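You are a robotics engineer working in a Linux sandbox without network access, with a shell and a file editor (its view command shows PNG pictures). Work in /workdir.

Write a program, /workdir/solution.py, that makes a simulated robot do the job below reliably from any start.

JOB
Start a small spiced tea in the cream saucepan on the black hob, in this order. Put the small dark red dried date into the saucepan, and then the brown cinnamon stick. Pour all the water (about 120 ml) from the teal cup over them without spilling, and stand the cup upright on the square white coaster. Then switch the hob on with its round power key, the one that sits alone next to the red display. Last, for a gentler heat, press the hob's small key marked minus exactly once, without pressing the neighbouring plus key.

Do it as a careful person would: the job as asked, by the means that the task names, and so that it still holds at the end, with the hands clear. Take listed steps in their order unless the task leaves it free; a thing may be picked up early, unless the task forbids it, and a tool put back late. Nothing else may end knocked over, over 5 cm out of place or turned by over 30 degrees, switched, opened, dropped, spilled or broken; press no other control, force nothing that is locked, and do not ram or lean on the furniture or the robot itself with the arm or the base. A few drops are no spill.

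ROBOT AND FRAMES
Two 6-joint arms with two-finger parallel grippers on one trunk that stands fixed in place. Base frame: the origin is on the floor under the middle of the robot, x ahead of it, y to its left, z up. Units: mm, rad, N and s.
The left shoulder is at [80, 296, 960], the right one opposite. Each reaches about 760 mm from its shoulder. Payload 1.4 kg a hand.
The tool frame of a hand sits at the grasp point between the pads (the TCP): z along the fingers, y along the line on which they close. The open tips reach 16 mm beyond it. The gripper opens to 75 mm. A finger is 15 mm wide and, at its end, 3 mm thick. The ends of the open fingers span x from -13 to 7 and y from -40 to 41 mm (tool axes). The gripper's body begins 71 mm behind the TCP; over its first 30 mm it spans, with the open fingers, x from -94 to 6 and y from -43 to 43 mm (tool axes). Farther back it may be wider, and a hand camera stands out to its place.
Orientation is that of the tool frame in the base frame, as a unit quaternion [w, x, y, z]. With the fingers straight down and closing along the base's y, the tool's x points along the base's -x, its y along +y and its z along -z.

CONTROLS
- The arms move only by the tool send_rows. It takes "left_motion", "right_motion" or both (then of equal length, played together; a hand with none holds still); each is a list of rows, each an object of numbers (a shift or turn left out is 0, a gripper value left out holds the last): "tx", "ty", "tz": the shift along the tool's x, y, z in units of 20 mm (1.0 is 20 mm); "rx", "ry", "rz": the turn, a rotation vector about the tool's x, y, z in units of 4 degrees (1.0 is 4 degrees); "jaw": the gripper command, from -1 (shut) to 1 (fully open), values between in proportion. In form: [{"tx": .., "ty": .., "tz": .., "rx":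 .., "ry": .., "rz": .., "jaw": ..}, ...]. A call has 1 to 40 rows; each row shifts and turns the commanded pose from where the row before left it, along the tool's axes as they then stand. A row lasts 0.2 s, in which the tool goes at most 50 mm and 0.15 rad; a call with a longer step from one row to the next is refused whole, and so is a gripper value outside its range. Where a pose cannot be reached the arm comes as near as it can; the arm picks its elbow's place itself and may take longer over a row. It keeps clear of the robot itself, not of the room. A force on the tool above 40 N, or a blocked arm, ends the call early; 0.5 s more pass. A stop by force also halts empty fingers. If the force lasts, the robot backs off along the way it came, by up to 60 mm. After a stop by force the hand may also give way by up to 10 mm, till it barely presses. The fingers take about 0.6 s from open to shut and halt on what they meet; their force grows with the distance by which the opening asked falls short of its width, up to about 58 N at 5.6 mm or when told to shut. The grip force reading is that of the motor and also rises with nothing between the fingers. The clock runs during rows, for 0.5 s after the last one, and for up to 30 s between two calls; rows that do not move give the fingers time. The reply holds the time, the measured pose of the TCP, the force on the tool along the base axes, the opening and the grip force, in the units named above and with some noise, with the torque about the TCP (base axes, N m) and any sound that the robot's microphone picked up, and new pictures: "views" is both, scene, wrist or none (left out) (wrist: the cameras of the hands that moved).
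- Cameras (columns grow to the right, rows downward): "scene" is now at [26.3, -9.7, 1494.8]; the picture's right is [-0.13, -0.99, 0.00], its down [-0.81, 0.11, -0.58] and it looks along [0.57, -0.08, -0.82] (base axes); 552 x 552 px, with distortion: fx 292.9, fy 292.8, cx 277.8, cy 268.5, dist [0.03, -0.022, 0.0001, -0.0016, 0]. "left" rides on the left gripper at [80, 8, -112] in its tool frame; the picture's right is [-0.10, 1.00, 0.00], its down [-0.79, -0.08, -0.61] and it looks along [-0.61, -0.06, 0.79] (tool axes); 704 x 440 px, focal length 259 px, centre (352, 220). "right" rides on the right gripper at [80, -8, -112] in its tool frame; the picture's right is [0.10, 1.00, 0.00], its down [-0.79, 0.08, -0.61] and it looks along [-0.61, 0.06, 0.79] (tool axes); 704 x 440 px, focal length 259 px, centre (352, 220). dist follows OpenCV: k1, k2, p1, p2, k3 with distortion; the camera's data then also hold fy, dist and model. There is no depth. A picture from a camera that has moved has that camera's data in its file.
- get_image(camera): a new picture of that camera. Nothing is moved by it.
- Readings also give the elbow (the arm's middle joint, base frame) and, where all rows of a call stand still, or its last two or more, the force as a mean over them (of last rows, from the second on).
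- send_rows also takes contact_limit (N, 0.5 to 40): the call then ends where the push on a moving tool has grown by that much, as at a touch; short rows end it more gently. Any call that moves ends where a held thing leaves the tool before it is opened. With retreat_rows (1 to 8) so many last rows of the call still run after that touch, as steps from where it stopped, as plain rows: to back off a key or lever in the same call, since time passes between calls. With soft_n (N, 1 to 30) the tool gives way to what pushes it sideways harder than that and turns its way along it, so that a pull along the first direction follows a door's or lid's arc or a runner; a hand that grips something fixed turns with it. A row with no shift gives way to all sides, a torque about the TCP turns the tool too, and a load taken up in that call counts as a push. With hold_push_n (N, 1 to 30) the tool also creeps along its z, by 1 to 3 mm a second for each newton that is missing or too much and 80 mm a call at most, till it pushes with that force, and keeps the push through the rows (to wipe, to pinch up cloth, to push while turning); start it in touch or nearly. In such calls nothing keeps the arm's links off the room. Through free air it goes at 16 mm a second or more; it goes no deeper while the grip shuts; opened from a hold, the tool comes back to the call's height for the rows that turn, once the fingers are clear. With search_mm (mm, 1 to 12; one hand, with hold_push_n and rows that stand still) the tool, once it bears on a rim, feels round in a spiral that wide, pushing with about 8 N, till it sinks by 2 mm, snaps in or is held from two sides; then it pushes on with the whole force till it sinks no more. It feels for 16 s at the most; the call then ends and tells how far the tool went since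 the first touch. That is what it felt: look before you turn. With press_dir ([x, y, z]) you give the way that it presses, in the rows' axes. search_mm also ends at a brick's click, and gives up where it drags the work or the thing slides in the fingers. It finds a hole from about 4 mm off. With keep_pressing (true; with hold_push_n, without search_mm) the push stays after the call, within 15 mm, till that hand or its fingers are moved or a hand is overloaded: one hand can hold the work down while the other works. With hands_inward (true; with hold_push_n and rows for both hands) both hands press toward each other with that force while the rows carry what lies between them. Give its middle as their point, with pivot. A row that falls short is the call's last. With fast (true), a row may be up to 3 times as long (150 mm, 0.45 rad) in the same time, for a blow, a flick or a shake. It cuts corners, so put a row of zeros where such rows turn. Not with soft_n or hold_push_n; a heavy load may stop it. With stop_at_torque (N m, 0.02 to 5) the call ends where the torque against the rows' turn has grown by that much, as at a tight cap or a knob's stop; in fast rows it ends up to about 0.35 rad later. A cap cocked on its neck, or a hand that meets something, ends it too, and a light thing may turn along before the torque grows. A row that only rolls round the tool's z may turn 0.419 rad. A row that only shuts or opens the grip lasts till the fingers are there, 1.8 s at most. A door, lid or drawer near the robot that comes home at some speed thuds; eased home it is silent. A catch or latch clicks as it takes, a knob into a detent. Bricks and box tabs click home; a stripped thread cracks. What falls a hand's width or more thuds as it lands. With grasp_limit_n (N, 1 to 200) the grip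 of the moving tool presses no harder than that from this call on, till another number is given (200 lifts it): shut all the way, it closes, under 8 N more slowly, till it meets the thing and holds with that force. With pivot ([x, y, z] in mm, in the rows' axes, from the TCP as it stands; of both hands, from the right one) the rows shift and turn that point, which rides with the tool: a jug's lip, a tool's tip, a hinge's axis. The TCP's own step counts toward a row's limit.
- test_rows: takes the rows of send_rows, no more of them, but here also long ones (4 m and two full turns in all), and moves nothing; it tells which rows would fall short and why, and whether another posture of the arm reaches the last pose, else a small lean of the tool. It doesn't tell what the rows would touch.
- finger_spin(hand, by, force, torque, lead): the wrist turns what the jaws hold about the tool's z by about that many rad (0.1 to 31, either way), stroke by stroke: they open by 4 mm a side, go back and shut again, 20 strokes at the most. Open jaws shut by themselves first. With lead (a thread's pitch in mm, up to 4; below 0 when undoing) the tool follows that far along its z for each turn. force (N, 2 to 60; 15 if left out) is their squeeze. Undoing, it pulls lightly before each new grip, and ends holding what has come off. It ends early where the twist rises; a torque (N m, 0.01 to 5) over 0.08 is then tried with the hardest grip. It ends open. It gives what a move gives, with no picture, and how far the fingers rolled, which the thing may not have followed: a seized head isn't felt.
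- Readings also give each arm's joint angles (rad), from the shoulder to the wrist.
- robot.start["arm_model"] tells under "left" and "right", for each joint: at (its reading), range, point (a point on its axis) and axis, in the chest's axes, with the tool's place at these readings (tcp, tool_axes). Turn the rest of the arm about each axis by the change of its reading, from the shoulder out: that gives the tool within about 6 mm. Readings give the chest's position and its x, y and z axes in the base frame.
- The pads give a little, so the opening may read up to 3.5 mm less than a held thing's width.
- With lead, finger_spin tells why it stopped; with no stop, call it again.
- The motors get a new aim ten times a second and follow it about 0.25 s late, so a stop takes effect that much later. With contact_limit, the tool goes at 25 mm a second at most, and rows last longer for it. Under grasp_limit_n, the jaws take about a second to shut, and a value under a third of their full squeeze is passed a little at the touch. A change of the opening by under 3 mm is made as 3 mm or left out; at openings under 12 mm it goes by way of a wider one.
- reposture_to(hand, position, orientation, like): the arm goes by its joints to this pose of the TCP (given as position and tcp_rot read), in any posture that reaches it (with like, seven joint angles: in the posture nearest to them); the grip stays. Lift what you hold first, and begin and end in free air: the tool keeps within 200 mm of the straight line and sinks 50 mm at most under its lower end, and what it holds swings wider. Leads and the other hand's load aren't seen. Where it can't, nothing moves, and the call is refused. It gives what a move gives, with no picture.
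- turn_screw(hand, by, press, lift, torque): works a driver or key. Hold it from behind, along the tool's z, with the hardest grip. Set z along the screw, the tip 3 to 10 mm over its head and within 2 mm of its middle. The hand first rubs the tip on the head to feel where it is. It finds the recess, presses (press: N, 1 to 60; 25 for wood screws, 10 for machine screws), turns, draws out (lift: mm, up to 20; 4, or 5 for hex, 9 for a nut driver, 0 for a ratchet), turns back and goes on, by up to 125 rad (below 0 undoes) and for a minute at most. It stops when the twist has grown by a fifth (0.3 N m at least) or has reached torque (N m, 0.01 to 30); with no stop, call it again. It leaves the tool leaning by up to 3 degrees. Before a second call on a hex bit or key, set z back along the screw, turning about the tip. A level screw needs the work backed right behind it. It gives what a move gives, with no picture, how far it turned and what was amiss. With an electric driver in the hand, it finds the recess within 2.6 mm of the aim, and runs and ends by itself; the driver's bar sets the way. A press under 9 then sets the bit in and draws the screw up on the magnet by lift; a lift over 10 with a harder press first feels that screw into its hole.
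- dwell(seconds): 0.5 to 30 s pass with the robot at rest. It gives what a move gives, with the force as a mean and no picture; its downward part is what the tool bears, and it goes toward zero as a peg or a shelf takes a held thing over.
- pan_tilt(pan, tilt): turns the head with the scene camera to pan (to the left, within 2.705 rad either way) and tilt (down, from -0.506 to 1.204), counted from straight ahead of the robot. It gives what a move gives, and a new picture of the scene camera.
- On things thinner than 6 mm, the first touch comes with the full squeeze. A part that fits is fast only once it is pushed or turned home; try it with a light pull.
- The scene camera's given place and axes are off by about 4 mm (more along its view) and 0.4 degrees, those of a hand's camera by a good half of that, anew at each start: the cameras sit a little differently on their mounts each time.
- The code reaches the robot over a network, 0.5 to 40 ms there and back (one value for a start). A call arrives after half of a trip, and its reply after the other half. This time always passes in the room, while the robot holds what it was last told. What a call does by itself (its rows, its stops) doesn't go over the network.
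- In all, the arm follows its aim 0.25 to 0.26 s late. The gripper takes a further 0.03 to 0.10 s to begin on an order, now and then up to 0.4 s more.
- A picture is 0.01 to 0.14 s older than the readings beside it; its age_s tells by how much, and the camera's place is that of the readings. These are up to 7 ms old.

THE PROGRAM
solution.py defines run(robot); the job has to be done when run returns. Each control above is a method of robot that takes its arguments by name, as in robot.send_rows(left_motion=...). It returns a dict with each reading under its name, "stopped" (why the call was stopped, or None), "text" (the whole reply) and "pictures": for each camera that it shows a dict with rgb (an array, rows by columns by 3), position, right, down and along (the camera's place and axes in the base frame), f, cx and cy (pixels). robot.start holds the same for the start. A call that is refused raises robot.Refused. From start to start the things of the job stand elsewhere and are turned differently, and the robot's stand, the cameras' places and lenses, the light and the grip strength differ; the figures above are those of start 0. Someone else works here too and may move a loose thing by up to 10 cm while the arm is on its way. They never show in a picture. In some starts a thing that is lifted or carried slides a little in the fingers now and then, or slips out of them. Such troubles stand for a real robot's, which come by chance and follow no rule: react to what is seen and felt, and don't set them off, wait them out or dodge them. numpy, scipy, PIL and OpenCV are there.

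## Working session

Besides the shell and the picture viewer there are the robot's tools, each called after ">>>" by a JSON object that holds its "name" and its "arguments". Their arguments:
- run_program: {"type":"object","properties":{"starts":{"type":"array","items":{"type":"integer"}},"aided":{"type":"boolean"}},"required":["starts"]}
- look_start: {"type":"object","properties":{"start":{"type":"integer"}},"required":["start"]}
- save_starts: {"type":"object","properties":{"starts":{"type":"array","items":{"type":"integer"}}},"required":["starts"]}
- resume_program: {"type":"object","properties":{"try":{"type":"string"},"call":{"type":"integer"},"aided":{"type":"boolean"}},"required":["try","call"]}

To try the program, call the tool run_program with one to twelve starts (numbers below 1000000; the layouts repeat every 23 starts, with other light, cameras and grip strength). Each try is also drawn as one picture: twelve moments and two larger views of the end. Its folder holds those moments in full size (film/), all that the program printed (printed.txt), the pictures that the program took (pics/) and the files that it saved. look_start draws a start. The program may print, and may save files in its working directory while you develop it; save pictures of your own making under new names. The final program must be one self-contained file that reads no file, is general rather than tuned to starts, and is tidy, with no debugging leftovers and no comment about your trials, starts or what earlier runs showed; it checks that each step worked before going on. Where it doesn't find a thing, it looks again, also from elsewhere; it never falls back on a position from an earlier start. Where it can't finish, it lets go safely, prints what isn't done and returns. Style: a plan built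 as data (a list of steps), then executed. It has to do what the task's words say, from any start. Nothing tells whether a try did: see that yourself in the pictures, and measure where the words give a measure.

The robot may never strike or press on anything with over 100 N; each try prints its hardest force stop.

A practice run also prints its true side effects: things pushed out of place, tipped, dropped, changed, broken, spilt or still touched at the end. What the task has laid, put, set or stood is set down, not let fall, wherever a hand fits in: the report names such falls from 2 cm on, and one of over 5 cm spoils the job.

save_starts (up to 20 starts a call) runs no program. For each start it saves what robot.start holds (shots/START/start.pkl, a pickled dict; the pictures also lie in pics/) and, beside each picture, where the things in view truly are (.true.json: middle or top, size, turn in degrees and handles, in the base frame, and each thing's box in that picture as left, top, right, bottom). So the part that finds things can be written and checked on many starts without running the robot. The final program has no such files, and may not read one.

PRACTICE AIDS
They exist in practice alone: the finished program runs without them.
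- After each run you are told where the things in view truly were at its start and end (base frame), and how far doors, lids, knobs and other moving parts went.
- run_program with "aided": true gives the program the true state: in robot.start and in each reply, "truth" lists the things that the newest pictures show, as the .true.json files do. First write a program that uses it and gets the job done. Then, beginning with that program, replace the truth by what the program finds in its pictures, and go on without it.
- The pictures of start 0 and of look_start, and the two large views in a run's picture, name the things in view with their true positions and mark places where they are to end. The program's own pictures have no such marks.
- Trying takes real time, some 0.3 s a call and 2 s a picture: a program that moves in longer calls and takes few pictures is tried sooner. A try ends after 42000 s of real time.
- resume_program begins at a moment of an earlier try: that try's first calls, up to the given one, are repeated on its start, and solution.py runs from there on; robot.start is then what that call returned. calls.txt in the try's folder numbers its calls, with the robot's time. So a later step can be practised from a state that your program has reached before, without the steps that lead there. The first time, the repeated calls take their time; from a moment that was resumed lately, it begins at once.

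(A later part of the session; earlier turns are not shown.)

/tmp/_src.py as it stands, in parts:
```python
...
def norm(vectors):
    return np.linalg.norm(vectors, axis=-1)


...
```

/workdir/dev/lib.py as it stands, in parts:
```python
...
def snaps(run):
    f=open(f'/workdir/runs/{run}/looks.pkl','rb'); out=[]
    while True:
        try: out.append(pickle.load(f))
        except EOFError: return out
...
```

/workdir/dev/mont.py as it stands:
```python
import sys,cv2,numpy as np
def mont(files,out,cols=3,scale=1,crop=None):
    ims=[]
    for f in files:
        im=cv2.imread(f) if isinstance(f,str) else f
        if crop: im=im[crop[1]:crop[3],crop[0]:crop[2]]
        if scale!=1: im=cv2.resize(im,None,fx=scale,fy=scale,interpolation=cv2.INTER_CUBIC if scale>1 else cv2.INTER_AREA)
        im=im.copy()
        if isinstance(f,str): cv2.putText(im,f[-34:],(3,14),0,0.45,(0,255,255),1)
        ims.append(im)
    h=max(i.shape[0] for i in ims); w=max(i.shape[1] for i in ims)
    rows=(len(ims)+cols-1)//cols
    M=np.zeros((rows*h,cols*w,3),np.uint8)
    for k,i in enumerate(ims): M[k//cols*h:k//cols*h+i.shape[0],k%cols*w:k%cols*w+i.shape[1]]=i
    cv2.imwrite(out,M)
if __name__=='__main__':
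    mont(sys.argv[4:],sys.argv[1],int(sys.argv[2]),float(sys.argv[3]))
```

>>> {"name": "run_program", "arguments": {"starts": [54,55,56,58], "aided": true}}

```text
start 54: the program ran to its end; ended at 418 s after 193 calls; force stops 0; side effects: none; picture: runs/025_start54/film.png
truly, at the start (base frame, mm): dried jujube middle [352.0, 155.0, 749.0], turned -134.0 degrees; saucepan middle [691.0, 39.0, 832.0], turned -25.0 degrees; cinnamon quill middle [308.0, 90.0, 746.0], turned 111.0 degrees; tooth mug middle [437.0, 266.0, 790.0], turned -54.0 degrees; blank coaster middle [291.0, 239.0, 742.0], turned 32.0 degrees; hob power key middle [601.0, -163.0, 788.0], slid to -0.0 (shut 0.0, open 2.0); hob minus key middle [460.0, -21.0, 788.0], slid to -0.0 (shut 0.0, open 2.0); hob plus key middle [495.0, -57.0, 788.0], slid to -0.0 (shut 0.0, open 2.0); electric kettle middle [342.0, 395.0, 848.0], turned -120.0 degrees; kettle lid middle [355.0, 416.0, 944.0], turned to -0.0 degrees (shut 0.0, open 82.0); kettle switch middle [304.0, 329.0, 778.0], turned to 0.0 degrees (shut 0.0, open 14.0); kettle base middle [357.0, 421.0, 751.0], turned -120.0 degrees; water jug middle [600.0, 333.0, 860.0], turned -45.0 degrees; kettle base cord middle [505.0, 514.0, 760.0]; kettle base plug middle [577.0, 535.0, 840.0], turned -45.0 degrees; kitchen desk cutlery tray middle [432.0, 156.0, 609.0], slid to -0.0 (shut 0.0, open 257.0)
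truly, at the end (base frame, mm): saucepan middle [691.0, 39.0, 832.0], turned -25.0 degrees; tooth mug middle [290.0, 241.0, 794.0], turned -19.0 degrees; blank coaster middle [291.0, 239.0, 742.0], turned 32.0 degrees; hob power key middle [601.0, -163.0, 788.0], slid to -0.0 (shut 0.0, open 2.0); hob minus key middle [460.0, -21.0, 788.0], slid to -0.0 (shut 0.0, open 2.0); hob plus key middle [495.0, -57.0, 788.0], slid to -0.0 (shut 0.0, open 2.0); kettle lid middle [355.0, 416.0, 944.0], turned to -0.0 degrees (shut 0.0, open 82.0); electric kettle middle [342.0, 395.0, 848.0], turned -120.0 degrees; kettle switch middle [304.0, 329.0, 778.0], turned to 0.0 degrees (shut 0.0, open 14.0); kettle base middle [357.0, 421.0, 751.0], turned -120.0 degrees
truly, parts that move: hob power key slides from 0 (shut) to 2 (open) mm: -0 at the start, -0 to -0 on the way, -0 at the end; hob minus key slides from 0 (shut) to 2 (open) mm: -0 at the start, -0 to -0 on the way, -0 at the end; hob plus key slides from 0 (shut) to 2 (open) mm: -0 at the start, -0 to -0 on the way, -0 at the end; kettle lid turns from 0 (shut) to 82 (open) degrees: -0 at the start, -0 to -0 on the way, -0 at the end; kettle switch turns from 0 (shut) to 14 (open) degrees: 0 at the start, 0 to 0 on the way, 0 at the end; kitchen desk cutlery tray slides from 0 (shut) to 257 (open) mm: -0 at the start, -0 to -0 on the way, -0 at the end; air fryer temperature dial turns from 0 (shut) to 270 (open) degrees: 0 at the start, 0 to 0 on the way, 0 at the end; air fryer timer dial turns from 0 (shut) to 270 (open) degrees: 0 at the start, 0 to 0 on the way, 0 at the end
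Trying again to put the date into the saucepan: the date slipped out of the fingers.
Trying again to put the cinnamon stick into the saucepan: the stick slipped out of the fingers.
Trying again to stand the cup on the coaster: the cup does not stand on the middle of the coaster.
The tea is started.
cpu 70 s, looks 71

start 55: the program ran to its end; ended at 132 s after 59 calls; force stops 0; side effects: jujube on the floor; picture: runs/025_start55/film.png
truly, at the start (base frame, mm): dried jujube middle [511.0, 85.0, 749.0], turned 170.0 degrees; saucepan middle [726.0, 3.0, 832.0], turned -25.0 degrees; cinnamon quill middle [323.0, 60.0, 746.0], turned -14.0 degrees; tooth mug middle [561.0, 182.0, 790.0], turned 43.0 degrees; blank coaster middle [426.0, 120.0, 742.0], turned -154.0 degrees; hob power key middle [636.0, -198.0, 788.0], slid to -0.0 (shut 0.0, open 2.0); hob minus key middle [495.0, -57.0, 788.0], slid to -0.0 (shut 0.0, open 2.0); hob plus key middle [530.0, -92.0, 788.0], slid to -0.0 (shut 0.0, open 2.0); kettle switch middle [339.0, 294.0, 778.0], turned to 0.0 degrees (shut 0.0, open 14.0); electric kettle middle [378.0, 360.0, 848.0], turned -120.0 degrees; kettle lid middle [390.0, 381.0, 944.0], turned to -0.0 degrees (shut 0.0, open 82.0); kettle base middle [392.0, 385.0, 751.0], turned -120.0 degrees; water jug middle [635.0, 298.0, 860.0], turned -45.0 degrees; chopstick middle [385.0, 223.0, 607.0], turned 45.0 degrees; chopstick middle [400.0, 209.0, 607.0], turned 45.0 degrees; chopstick middle [414.0, 194.0, 607.0], turned 45.0 degrees
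truly, at the end (base frame, mm): saucepan middle [726.0, 3.0, 832.0], turned -25.0 degrees; cinnamon quill middle [323.0, 60.0, 746.0], turned -14.0 degrees; tooth mug middle [561.0, 182.0, 790.0], turned 43.0 degrees; blank coaster middle [426.0, 120.0, 742.0], turned -154.0 degrees; hob power key middle [636.0, -198.0, 788.0], slid to -0.0 (shut 0.0, open 2.0); hob minus key middle [495.0, -57.0, 788.0], slid to -0.0 (shut 0.0, open 2.0); hob plus key middle [530.0, -92.0, 788.0], slid to -0.0 (shut 0.0, open 2.0); kettle lid middle [390.0, 381.0, 944.0], turned to -0.0 degrees (shut 0.0, open 82.0); electric kettle middle [378.0, 360.0, 848.0], turned -120.0 degrees
truly, parts that move: hob power key slides from 0 (shut) to 2 (open) mm: -0 at the start, -0 to -0 on the way, -0 at the end; hob minus key slides from 0 (shut) to 2 (open) mm: -0 at the start, -0 to -0 on the way, -0 at the end; hob plus key slides from 0 (shut) to 2 (open) mm: -0 at the start, -0 to -0 on the way, -0 at the end; kettle switch turns from 0 (shut) to 14 (open) degrees: 0 at the start, 0 to 0 on the way, 0 at the end; kettle lid turns from 0 (shut) to 82 (open) degrees: -0 at the start, -0 to -0 on the way, -0 at the end; kitchen desk cutlery tray slides from 0 (shut) to 257 (open) mm: -0 at the start, -0 to -0 on the way, -0 at the end
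Trying again to put the date into the saucepan: the date slipped out of the fingers.
Stopping, as these could not be found: date. Not done: put the date into the saucepan; put the cinnamon stick into the saucepan; pour the water over them; stand the cup on the coaster; switch the hob on; press minus once; take the hands away.
cpu 18 s, looks 23

start 56: the program ran to its end; ended at 441 s after 207 calls; force stops 0; side effects: none; picture: runs/025_start56/film.png
truly, at the start (base frame, mm): dried jujube middle [460.0, 114.0, 749.0], turned 52.0 degrees; saucepan middle [726.0, 3.0, 832.0], turned -25.0 degrees; cinnamon quill middle [469.0, 30.0, 746.0], turned -44.0 degrees; tooth mug middle [481.0, 231.0, 790.0], turned 2.0 degrees; blank coaster middle [350.0, 63.0, 742.0], turned -92.0 degrees; hob power key middle [636.0, -198.0, 788.0], slid to -0.0 (shut 0.0, open 2.0); hob minus key middle [495.0, -57.0, 788.0], slid to -0.0 (shut 0.0, open 2.0); hob plus key middle [530.0, -92.0, 788.0], slid to -0.0 (shut 0.0, open 2.0); kettle switch middle [339.0, 294.0, 778.0], turned to 0.0 degrees (shut 0.0, open 14.0); electric kettle middle [378.0, 360.0, 848.0], turned -120.0 degrees; kettle lid middle [390.0, 381.0, 944.0], turned to -0.0 degrees (shut 0.0, open 82.0); kettle base middle [392.0, 385.0, 751.0], turned -120.0 degrees; water jug middle [635.0, 298.0, 860.0], turned -45.0 degrees; chopstick middle [385.0, 223.0, 607.0], turned 45.0 degrees; chopstick middle [400.0, 209.0, 607.0], turned 45.0 degrees; chopstick middle [371.0, 237.0, 607.0], turned 45.0 degrees
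truly, at the end (base frame, mm): saucepan middle [728.0, 2.0, 832.0], turned -23.0 degrees; tooth mug middle [352.0, 66.0, 794.0], turned 142.0 degrees; blank coaster middle [350.0, 63.0, 742.0], turned -92.0 degrees; hob power key middle [636.0, -198.0, 788.0], slid to -0.0 (shut 0.0, open 2.0); hob minus key middle [495.0, -57.0, 788.0], slid to -0.0 (shut 0.0, open 2.0); hob plus key middle [530.0, -92.0, 788.0], slid to -0.0 (shut 0.0, open 2.0); kettle lid middle [390.0, 381.0, 944.0], turned to -0.0 degrees (shut 0.0, open 82.0); electric kettle middle [378.0, 360.0, 848.0], turned -120.0 degrees
truly, parts that move: hob power key slides from 0 (shut) to 2 (open) mm: -0 at the start, -0 to -0 on the way, -0 at the end; hob minus key slides from 0 (shut) to 2 (open) mm: -0 at the start, -0 to 1.4 on the way, -0 at the end; hob plus key slides from 0 (shut) to 2 (open) mm: -0 at the start, -0 to -0 on the way, -0 at the end; kettle switch turns from 0 (shut) to 14 (open) degrees: 0 at the start, 0 to 0 on the way, 0 at the end; kettle lid turns from 0 (shut) to 82 (open) degrees: -0 at the start, -0 to -0 on the way, -0 at the end; kitchen desk cutlery tray slides from 0 (shut) to 257 (open) mm: -0 at the start, -0 to -0 on the way, -0 at the end; air fryer temperature dial turns from 0 (shut) to 270 (open) degrees: 0 at the start, 0 to 0 on the way, 0 at the end; air fryer timer dial turns from 0 (shut) to 270 (open) degrees: 0 at the start, 0 to 0 on the way, 0 at the end
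Trying again to put the date into the saucepan: the date slipped out of the fingers.
Trying again to put the cinnamon stick into the saucepan: the stick slipped out of the fingers.
Trying again to stand the cup on the coaster: the cup does not stand on the middle of the coaster.
The tea is started.
cpu 79 s, looks 73

start 58: the program ran to its end; ended at 432 s after 209 calls; force stops 0; side effects: none; picture: runs/025_start58/film.png
truly, at the start (base frame, mm): dried jujube middle [412.0, 67.0, 749.0], turned 64.0 degrees; saucepan middle [726.0, 3.0, 832.0], turned -25.0 degrees; cinnamon quill middle [481.0, 49.0, 746.0], turned -70.0 degrees; tooth mug middle [508.0, 172.0, 790.0], turned 101.0 degrees; blank coaster middle [301.0, 221.0, 742.0], turned -111.0 degrees; hob power key middle [636.0, -198.0, 788.0], slid to -0.0 (shut 0.0, open 2.0); hob minus key middle [495.0, -57.0, 788.0], slid to -0.0 (shut 0.0, open 2.0); hob plus key middle [530.0, -92.0, 788.0], slid to -0.0 (shut 0.0, open 2.0); kettle switch middle [339.0, 294.0, 778.0], turned to 0.0 degrees (shut 0.0, open 14.0); electric kettle middle [378.0, 360.0, 848.0], turned -120.0 degrees; kettle lid middle [390.0, 381.0, 944.0], turned to -0.0 degrees (shut 0.0, open 82.0); kettle base middle [392.0, 385.0, 751.0], turned -120.0 degrees; water jug middle [635.0, 298.0, 860.0], turned -45.0 degrees; chopstick middle [414.0, 194.0, 607.0], turned 45.0 degrees; chopstick middle [428.0, 180.0, 607.0], turned 45.0 degrees; chopstick middle [442.0, 166.0, 607.0], turned 45.0 degrees
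truly, at the end (base frame, mm): saucepan middle [726.0, 3.0, 832.0], turned -25.0 degrees; tooth mug middle [298.0, 225.0, 794.0], turned 127.0 degrees; blank coaster middle [301.0, 221.0, 742.0], turned -111.0 degrees; hob power key middle [636.0, -198.0, 788.0], slid to -0.0 (shut 0.0, open 2.0); hob minus key middle [495.0, -57.0, 788.0], slid to -0.0 (shut 0.0, open 2.0); hob plus key middle [530.0, -92.0, 788.0], slid to -0.0 (shut 0.0, open 2.0); kettle lid middle [390.0, 381.0, 944.0], turned to -0.0 degrees (shut 0.0, open 82.0); electric kettle middle [378.0, 360.0, 848.0], turned -120.0 degrees
truly, parts that move: hob power key slides from 0 (shut) to 2 (open) mm: -0 at the start, -0 to -0 on the way, -0 at the end; hob minus key slides from 0 (shut) to 2 (open) mm: -0 at the start, -0 to 0.6 on the way, -0 at the end; hob plus key slides from 0 (shut) to 2 (open) mm: -0 at the start, -0 to -0 on the way, -0 at the end; kettle switch turns from 0 (shut) to 14 (open) degrees: 0 at the start, 0 to 0 on the way, 0 at the end; kettle lid turns from 0 (shut) to 82 (open) degrees: -0 at the start, -0 to -0 on the way, -0 at the end; kitchen desk cutlery tray slides from 0 (shut) to 257 (open) mm: -0 at the start, -0 to -0 on the way, -0 at the end; air fryer temperature dial turns from 0 (shut) to 270 (open) degrees: 0 at the start, 0 to 0 on the way, 0 at the end; air fryer timer dial turns from 0 (shut) to 270 (open) degrees: 0 at the start, 0 to 0 on the way, 0 at the end
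Trying again to put the date into the saucepan: the date slipped out of the fingers.
Trying again to put the cinnamon stick into the saucepan: the stick slipped out of the fingers.
Trying again to stand the cup on the coaster: the cup does not stand on the middle of the coaster.
The tea is started.
cpu 76 s, looks 71
```

```bash
cd /workdir; for s in 54 55 56 58; do echo == $s; grep -n "FAULT" runs/025_start$s/log.txt; done; cd dev; python3 - <<'P'
from lib import *
for s in (54,55,56,58):
    run=f'025_start{s}'; last={}; out=[]
    for i,x in enumerate(snaps(run),1):
        for t in x['reply'].get('truth',[]):
            if t['name'] in('dried jujube','cinnamon quill'):
                c=np.array(t['centre'])
                if t['name'] not in last or norm(c-last[t['name']])>8: out.append('%d:%s%s'%(i,t['name'][:3],c.astype(int).tolist()))
                last[t['name']]=c
    print(s,' '.join(out))
P
grep -n -A14 "FAULT belief coaster" ../runs/025_start54/log.txt | grep -v "cup true\|  at \[" | cut -c1-190
```

```text
== 54
39:FAULT drop date [452. 130. 888.]
108:FAULT drop stick [570.  75. 940.]
131:FAULT belief cup [-30. -68.   0.]
165:FAULT belief pan [ -4. -41.   0.]
206:FAULT belief coaster [ 70. -50.   0.]
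== 55
40:FAULT drop date [483. -29. 985.]
== 56
39:FAULT drop date [504. 112. 869.]
109:FAULT drop stick [481. -15. 893.]
164:FAULT belief cup [ 84. -37.   0.]
197:FAULT belief pan [ -0. -30.   0.]
229:FAULT belief coaster [-67.  59.   0.]
== 58
40:FAULT drop date [524.   3. 931.]
116:FAULT drop stick [504. -38. 908.]
174:FAULT belief cup [-66.  48.   0.]
202:FAULT belief pan [ -2. -34.   0.]
235:FAULT belief coaster [ 40. -71.   0.]
54 1:dri[352, 155, 749] 1:cin[308, 90, 746] 7:dri[356, 160, 833] 8:dri[466, 125, 749] 13:dri[466, 126, 839] 14:dri[635, 64, 932] 15:dri[636, 67, 893] 16:dri[621, 69, 801] 19:cin[299, 87, 835] 20:cin[580, 71, 798]
55 1:dri[511, 85, 749] 1:cin[323, 60, 746] 7:dri[513, 99, 833] 8:dri[384, -77, 9]
56 1:dri[460, 114, 749] 1:cin[469, 30, 746] 7:dri[461, 118, 831] 8:dri[513, 109, 749] 13:dri[509, 112, 839] 14:dri[667, 27, 933] 15:dri[670, 30, 888] 16:dri[661, 34, 801] 19:cin[471, 29, 830] 20:cin[491, -27, 794] 26:cin[474, -32, 874] 27:cin[659, -4, 931] 28:cin[655, 43, 893] 29:cin[644, 50, 810]
58 1:dri[412, 67, 749] 1:cin[481, 49, 746] 8:dri[416, 70, 835] 9:dri[546, -58, 798] 14:dri[542, -59, 883] 15:dri[672, 28, 935] 16:dri[666, 29, 892] 17:dri[650, 41, 802] 20:cin[465, 43, 831] 21:cin[510, -30, 794] 27:cin[506, -26, 878] 28:cin[660, -7, 933] 29:cin[656, -8, 892] 30:cin[646, -2, 798] 43:cin[644, -10, 798]
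206:FAULT belief coaster [ 70. -50.   0.]
207-    search plan_standing<close_in<_ci cost 6.2 [0.53] 0.1s
208-    search route<travel<_travel cost 3.2 [ 0.78  0.69  1.16  0.95  1.92 -1.37] 1.9s
209-  291.9 l go<travel<_travel 23  [360 188 859] w63.3 g53 F [ 1 -2 -2] 
212-LOOK45 l look<sees<close_in z-1.9 dat? 2,-0/6 sti? 5,2/-1 coa? 72,-48/-0 pan? 3,0 hob? 2,-1/-0 shift [ 0.  0. -0.]  cup slip [0 1 0 0 0 0]
214-LOOK46 s sees<close_in<_ci z-1.9 dat 3,-0/5 sti? 5,2/-1 coa? 72,-48/-0 pan 3,-0 hob 2,-1/-0   cup slip [0 1 0 0 0 0]
215-  295.3 l go<creep<set_down 5  [359 185 814] w63.3 g53 F [-1  1  1] 
217-  296.7 l go<creep<set_down 4  [358 185 796] w63.3 g53 F [0 1 4] 
219-  297.9 l grip<release<set_down 2 {'grasp_limit_n': 200} [356 186 794] w74.9 g0 F [0 1 2] 
220-  300.2 l go<withdraw<release 9  [340 127 861] w74.9 g0 F [ 1  0 -2] 
```

```bash
cd /workdir; grep -A10 "FAULT belief coaster" runs/025_start5{6,8}/log.txt | grep "LOOK" | cut -c1-160; python3 dev/mont.py view/m.jpg 3 0.68 runs/025_start54/v45.jpg runs/025_start54/v46.jpg runs/025_start56/v{51,52}.jpg runs/025_start58/v{50,51}.jpg; sed -n 150,170p runs/025_start58/log.txt | grep -v "  at \[" | cut -c1-150 | head -0; grep -n "grasp" runs/025_start5{6,8}/log.txt | cut -c1-150
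```

```text
runs/025_start56/log.txt-LOOK45 l look<sees<close_in z-5.8 dat? 3,6/1 sti? 13,-1/4 coa? -65,61/0 pan? 0,-24 hob 3,2/0 shift [ 1.  -0.5  0.5]  cup slip [ 0  0 -1
runs/025_start56/log.txt-LOOK46 s sees<close_in<_ci z-5.3 dat 3,4/4 sti 13,-1/6 coa? -65,61/0 pan? 0,-25 hob 3,2/0   cup slip [ 0  0 -1  0  0 -1]
runs/025_start58/log.txt-LOOK45 l look<sees<close_in z+1.1 dat? 8,-1/33 sti? 8,8/78 coa? 41,-69/-0 pan? -1,-32 hob? 2,2/-0 shift [-0. -0.  0.]  cup slip [ 0  1 
runs/025_start58/log.txt-LOOK46 s sees<close_in<_ci z+1.0 dat 7,-0/32 sti? 8,8/78 coa? 41,-69/-0 pan 1,2 hob 3,2/0   cup slip [ 0  1  0  1  0 -1]
runs/025_start56/log.txt:19:   27.2 l grip<pick<put_in_pan 2 {'grasp_limit_n': 200} [ 526   40 1099] w44.0 g0 F [ 3 -3  4] 
runs/025_start56/log.txt:31:   38.4 l grip<grasp<pick 2 {'grasp_limit_n': 14.0} [453 115 757] w19.2 g10 F [-1  1  4] 
runs/025_start56/log.txt:40:   47.9 l grip<_travel<close_in 2 {'grasp_limit_n': 200} [503 111 874] w35.1 g0 F [0 0 0]  heard: thud
runs/025_start56/log.txt:41:   50.6 l grip<_travel<close_in 2 {'grasp_limit_n': 14} [502 111 874] w0.0 g7 F [ 0 -1  0] 
runs/025_start56/log.txt:51:   61.8 l grip<pick<put_in_pan 2 {'grasp_limit_n': 200} [ 515  112 1094] w43.7 g0 F [-1  2 -2] 
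runs/025_start56/log.txt:64:   74.3 l grip<grasp<pick 2 {'grasp_limit_n': 14.0} [506 111 758] w18.9 g15 F [0 1 4] 
runs/025_start56/log.txt:81:   93.6 l grip<release<put_in_pan 2 {'grasp_limit_n': 200} [649  38 816] w35.1 g0 F [ 2 -1  1] 
runs/025_start56/log.txt:88:  101.6 l grip<pick<put_in_pan 2 {'grasp_limit_n': 200} [598  84 961] w35.1 g0 F [ 0  0 -1] 
runs/025_start56/log.txt:101:  114.5 l grip<grasp<pick 2 {'grasp_limit_n': 14.0} [466  25 762] w10.7 g22 F [-1  0  3] 
runs/025_start56/log.txt:110:  124.4 l grip<_travel<close_in 2 {'grasp_limit_n': 200} [480 -21 901] w34.8 g0 F [0 1 1]  heard: thud
runs/025_start56/log.txt:111:  127.3 l grip<_travel<close_in 2 {'grasp_limit_n': 14} [480 -21 901] w0.0 g44 F [1 0 0] 
runs/025_start56/log.txt:125:  152.6 l grip<pick<put_in_pan 2 {'grasp_limit_n': 200} [ 502   26 1080] w34.0 g0 F [ 3 -3  2] 
runs/025_start56/log.txt:137:  164.8 l grip<grasp<pick 2 {'grasp_limit_n': 14.0} [482 -31 806] w10.7 g22 F [-3  3  2] 
runs/025_start56/log.txt:156:  186.3 l grip<release<put_in_pan 2 {'grasp_limit_n': 200} [636  54 826] w25.9 g0 F [1 1 1] 
runs/025_start56/log.txt:163:  193.7 l grip<take_cup<pour 2 {'grasp_limit_n': 200} [589  40 975] w74.7 g0 F [ 3 -2 -1] 
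runs/025_start56/log.txt:192:  234.9 l grip<grasp<take_cup 2 {'grasp_limit_n': 200.0} [481 235 788] w62.5 g57 F [0 0 2] 
runs/025_start56/log.txt:243:  312.7 l grip<release<set_down 2 {'grasp_limit_n': 200} [283 121 796] w75.1 g0 F [-1  0  2] 
runs/025_start56/log.txt:262:  332.8 l grip<take_cup<stand_cup 2 {'grasp_limit_n': 200} [ 485   64 1054] w75.1 g0 F [ 3 -2  1] 
runs/025_start56/log.txt:280:  356.4 l grip<grasp<take_cup 2 {'grasp_limit_n': 200.0} [266 184 793] w63.3 g57 F [-1  1  2] 
runs/025_start56/log.txt:298:  368.8 l grip<release<set_down 2 {'grasp_limit_n': 200} [346  67 798] w75.1 g0 F [-1  0  0] 
runs/025_start56/log.txt:315:  396.8 r grip<press<carry_out 2 {'grasp_limit_n': 200} [ 485 -216 1044] w0.0 g39 F [3 0 1] 
runs/025_start56/log.txt:340:  418.5 r grip<press<carry_out 2 {'grasp_limit_n': 200} [ 631 -193  899] w0.0 g38 F [-5 -1 -1] 
runs/025_start58/log.txt:20:   30.6 l grip<pick<put_in_pan 2 {'grasp_limit_n': 200} [ 540   63 1103] w43.9 g0 F [ 0  1 -2] 
runs/025_start58/log.txt:32:   42.5 l grip<grasp<pick 2 {'grasp_limit_n': 14.0} [401  64 762] w19.2 g10 F [-2  1  1] 
runs/025_start58/log.txt:41:   52.7 l grip<_travel<close_in 2 {'grasp_limit_n': 200} [526   0 938] w35.1 g0 F [ 0 -1 -1]  heard: thud
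runs/025_start58/log.txt:42:   55.5 l grip<_travel<close_in 2 {'grasp_limit_n': 14} [526   0 938] w0.0 g4 F [0 0 0] 
runs/025_start58/log.txt:52:   66.1 l grip<pick<put_in_pan 2 {'grasp_limit_n': 200} [ 504   20 1091] w44.2 g0 F [-1  0 -1] 
runs/025_start58/log.txt:67:   80.9 l grip<grasp<pick 2 {'grasp_limit_n': 14.0} [534 -67 812] w18.2 g13 F [ 0 -1  1] 
runs/025_start58/log.txt:84:  100.7 l grip<release<put_in_pan 2 {'grasp_limit_n': 200} [645  36 824] w35.1 g0 F [-2  1  0] 
runs/025_start58/log.txt:91:  108.4 l grip<pick<put_in_pan 2 {'grasp_limit_n': 200} [634  26 992] w35.1 g0 F [ 2  0 -1] 
runs/025_start58/log.txt:107:  125.0 l grip<grasp<pick 2 {'grasp_limit_n': 14.0} [468  38 762] w10.9 g17 F [-3  2  2] 
runs/025_start58/log.txt:117:  134.5 l grip<_travel<close_in 2 {'grasp_limit_n': 200} [500 -44 916] w34.8 g0 F [0 0 1]  heard: thud
runs/025_start58/log.txt:118:  137.2 l grip<_travel<close_in 2 {'grasp_limit_n': 14} [501 -44 915] w0.0 g8 F [0 0 1] 
runs/025_start58/log.txt:133:  164.9 l grip<pick<put_in_pan 2 {'grasp_limit_n': 200} [ 500   11 1081] w34.1 g0 F [ 3 -3  3] 
runs/025_start58/log.txt:147:  178.4 l grip<grasp<pick 2 {'grasp_limit_n': 14.0} [503 -34 812] w10.9 g19 F [-4  4  1] 
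runs/025_start58/log.txt:166:  199.1 l grip<release<put_in_pan 2 {'grasp_limit_n': 200} [636   0 824] w26.0 g0 F [-7  2  1] 
runs/025_start58/log.txt:173:  206.9 l grip<take_cup<pour 2 {'grasp_limit_n': 200} [609  47 974] w74.9 g0 F [ 9 -1  2] 
runs/025_start58/log.txt:197:  237.4 l grip<grasp<take_cup 2 {'grasp_limit_n': 200.0} [507 169 794] w61.9 g54 F [-1  0  2] 
runs/025_start58/log.txt:248:  310.5 l grip<release<set_down 2 {'grasp_limit_n': 200} [334 148 795] w74.6 g1 F [2 0 2] 
runs/025_start58/log.txt:264:  335.2 l grip<take_cup<stand_cup 2 {'grasp_limit_n': 200} [ 156  546 1115] w74.6 g0 F [ 1  0 -1] 
runs/025_start58/log.txt:278:  352.6 l grip<grasp<take_cup 2 {'grasp_limit_n': 200.0} [341 143 798] w63.7 g54 F [-2  2  1] 
runs/025_start58/log.txt:297:  364.8 l grip<release<set_down 2 {'grasp_limit_n': 200} [295 218 796] w74.6 g0 F [0 0 2] 
runs/025_start58/log.txt:313:  391.4 r grip<press<carry_out 2 {'grasp_limit_n': 200} [ 549 -206 1095] w0.0 g39 F [3 0 0] 
runs/025_start58/log.txt:336:  410.6 r grip<press<carry_out 2 {'grasp_limit_n': 200} [ 632 -199  882] w0.0 g38 F [ 1  0 -2] 
```

View /workdir/view/m.jpg

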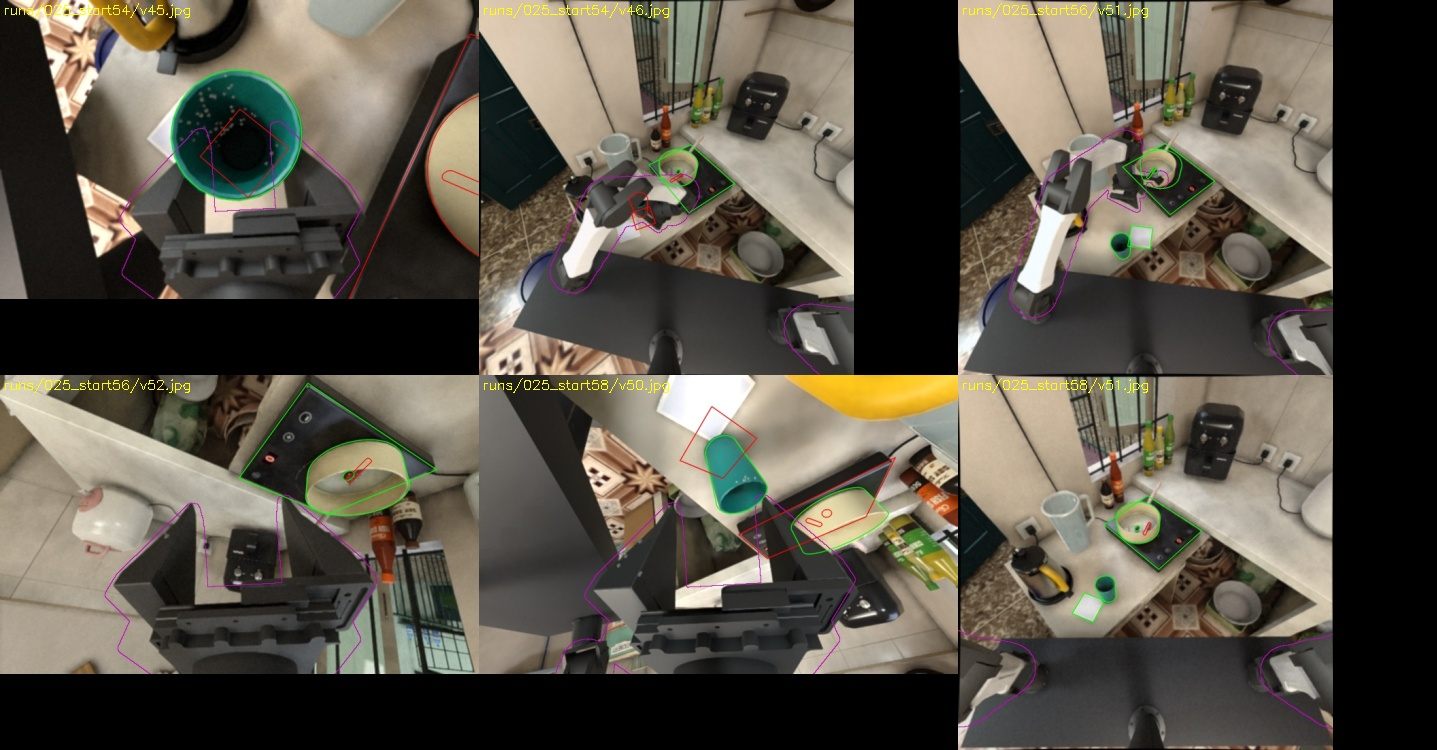

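```bash
cd /workdir; for s in 54 56 58; do grep -A34 "FAULT belief pan" runs/025_start$s/log.txt | grep "LOOK\|FAULT" | cut -c1-130; done; python3 dev/mont.py view/m.jpg 3 0.68 runs/025_start56/v{39,40,41}.jpg runs/025_start58/v{39,40,41}.jpg; sed -n 128,138p runs/025_start56/log.txt | cut -c1-170
```

```text
FAULT belief pan [ -4. -41.   0.]
LOOK35 l look<sees<close_in z-1.8 dat? 1,-1/7 sti? 3,0/-1 coa? 3,1/-0 pan? -4,-42 hob? 2,-2/-0 shift [ 0.  0. -0.]  cup slip [1 1 
LOOK36 s sees<close_in<_ci z-1.8 dat? 1,-1/7 sti? 2,1/-1 coa 3,1/-0 pan? -4,-42 hob 2,-1/-0   cup slip [1 1 0 0 0 0]
LOOK37 l look<look_at<look_again z-1.8 dat 2,-1/3 sti 2,1/-0 coa 3,1/-0 pan? -4,-42 hob 2,-1/-0 shift [-0.4  0.2 -0.1]  cup slip [
LOOK38 s find<look_again<close_in z-1.8 dat? 2,-1/3 sti? 2,1/-0 coa 3,1/-0 pan:NONE hob 2,-1/-0   cup slip [1 1 0 1 0 0]
LOOK39 s find<look_again<close_in z-1.9 dat? 2,-1/3 sti? 2,1/-0 coa 3,1/-0 pan:NONE hob 2,-1/-0   cup slip [1 1 0 1 0 0]
LOOK40 s find<look_again<close_in z-1.8 dat? 2,-0/3 sti? 2,1/-0 coa 3,1/-0 pan:NONE hob 2,-1/-0   cup slip [1 1 0 1 0 0]
LOOK41 l look<look_at<find z-1.9 dat 2,-0/6 sti 3,0/0 coa? 3,1/-0 pan 1,11 hob? 2,-1/-0 shift [0.2 0.4 0.6]  cup slip [ 1  0  0  0
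LOOK42 l look<sees<close_in z-1.9 dat? 2,-0/6 sti 3,0/0 coa? 3,2/-0 pan 3,1 hob? 2,-1/-0 shift [-0.1  0.2  0.2]  cup slip [ 1  0  
FAULT belief pan [ -0. -30.   0.]
LOOK38 l look<sees<close_in z-7.1 dat? 4,1/5 sti? 9,-1/4 coa 3,1/1 pan? 1,-28 hob? 3,2/0 shift [-0.1  0.2 -0.3]  cup slip [ 1 -1  
LOOK39 s sees<close_in<_ci z-6.6 dat? 3,1/5 sti? 9,-1/4 coa 3,1/1 pan? 1,-28 hob 3,2/0   cup slip [ 1 -1  0  0 -1  0]
LOOK40 l look<look_at<look_again z-6.3 dat 4,2/3 sti 10,-1/5 coa? 3,2/1 pan 1,-28 hob 3,2/0 shift [ 0.1 -0.4 -0.9]  cup slip [ 0  
LOOK41 l look<sees<close_in z-6.3 dat? 4,2/3 sti? 10,-1/5 coa 3,2/1 pan? 1,-28 hob? 3,2/0 shift [-0.1 -0.2 -0. ]  cup slip [ 0  0 
LOOK42 s sees<close_in<_ci z-5.9 dat? 4,2/3 sti? 10,-1/5 coa 3,2/1 pan? 1,-28 hob 3,2/0   cup slip [ 0  0 -1  1 -1  0]
LOOK43 l look<sees<pour z-5.9 dat? 3,6/1 sti? 12,-1/4 coa 3,2/1 pan? 0,-24 hob? 3,2/0 shift [ 0.2  0.1 -0. ]  cup slip [ 0  0 -1  
LOOK44 s stand_cup<carry_out<run z-5.8 dat? 3,6/1 sti? 12,-1/4 coa 3,2/1 pan? 0,-24 hob 3,2/0   cup slip [ 0  0 -1  1 -1  0]
FAULT belief coaster [-67.  59.   0.]
FAULT belief pan [ -2. -34.   0.]
LOOK38 l look<sees<close_in z+1.2 dat? 4,-0/-28 sti? 7,-1/79 coa? 1,2/-0 pan? -1,-32 hob? 3,1/-0 shift [ 0.  0. -0.]  cup slip [ 0
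LOOK39 s sees<close_in<_ci z+1.2 dat? 4,-0/-28 sti? 7,-1/79 coa 1,2/-0 pan? -1,-32 hob 2,1/-0   cup slip [ 0  0  0  0 -1  0]
LOOK40 l look<look_at<look_again z+1.2 dat 4,-0/-29 sti 6,-0/79 coa 1,2/-0 pan -1,-32 hob 2,2/-0 shift [-0.7 -1.1 -0.5]  cup slip 
LOOK41 l look<sees<close_in z+1.2 dat? 4,-0/-29 sti? 6,-0/79 coa? 1,2/-0 pan? -1,-32 hob? 2,2/-0 shift [-0. -0.  0.]  cup slip [1 
LOOK42 s sees<close_in<_ci z+1.2 dat? 4,0/-29 sti? 6,-0/79 coa 1,2/-0 pan? -1,-32 hob 2,2/-0   cup slip [1 1 0 0 0 0]
LOOK43 l look<sees<pour z+1.2 dat? 8,-1/33 sti? 8,8/78 coa? 1,2/-0 pan? -1,-32 hob? 2,2/-0 shift [-0.1 -0.2 -0.2]  cup slip [0 1 0
LOOK44 s stand_cup<carry_out<run z+1.1 dat? 8,-1/33 sti? 8,8/78 coa 1,2/-0 pan? -1,-32 hob 2,2/-0   cup slip [0 1 0 0 0 0]
FAULT belief coaster [ 40. -71.   0.]
      at [468 -32 884] off [-1.1  1.9  0.7] 0.3deg gap 76/136 q [0.76 0.95 0.8  1.16 2.02 1.07]
LOOK24 l look<sees<close_in z-6.3 dat? 3,3/8 sti 3,2/1 cup 1,3 coa? 1,2/1 pan -0,3 hob 2,3/0 shift [-1.  -1.8 -1.2] 
  159.0 l go<creep<close_in 5  [478 -31 831] w34.0 g0 F [0 0 2] 
      at [478 -29 827] off [-0.4  1.3 -0.1] 0.2deg gap 20/78 q [0.74 0.99 0.96 0.95 2.01 1.04]
LOOK25 l look<sees<close_in z-6.3 dat? 3,3/8 sti 4,2/0 cup 1,3 coa? 1,2/1 pan? 0,3 hob 2,3/0 shift [ 0.7  0.5 -0.5] 
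  161.0 l go<creep<pick 3  [481 -30 815] w34.0 g0 F [-1  0  2] 
      at [482 -28 809] off [0.  1.1 0. ] 0.1deg gap 10/60 q [0.73 1.01 0.99 0.89 2.01 1.04]
  161.9 l go<creep<pick 2  [482 -31 806] w34.0 g0 F [-2  2  3]  heard: click
      at [483 -29 801] off [-0.5 -0.5  3.1] 0.1deg gap 2/52 q [0.73 1.02 0.99 0.87 2.01 1.03]
  164.8 l grip<grasp<pick 2 {'grasp_limit_n': 14.0} [482 -31 806] w10.7 g22 F [-3  3  2] 
  166.6 l go<back_off<pick 6  [465 -38 887] w10.7 g21 F [ 1  0 -2] 
```

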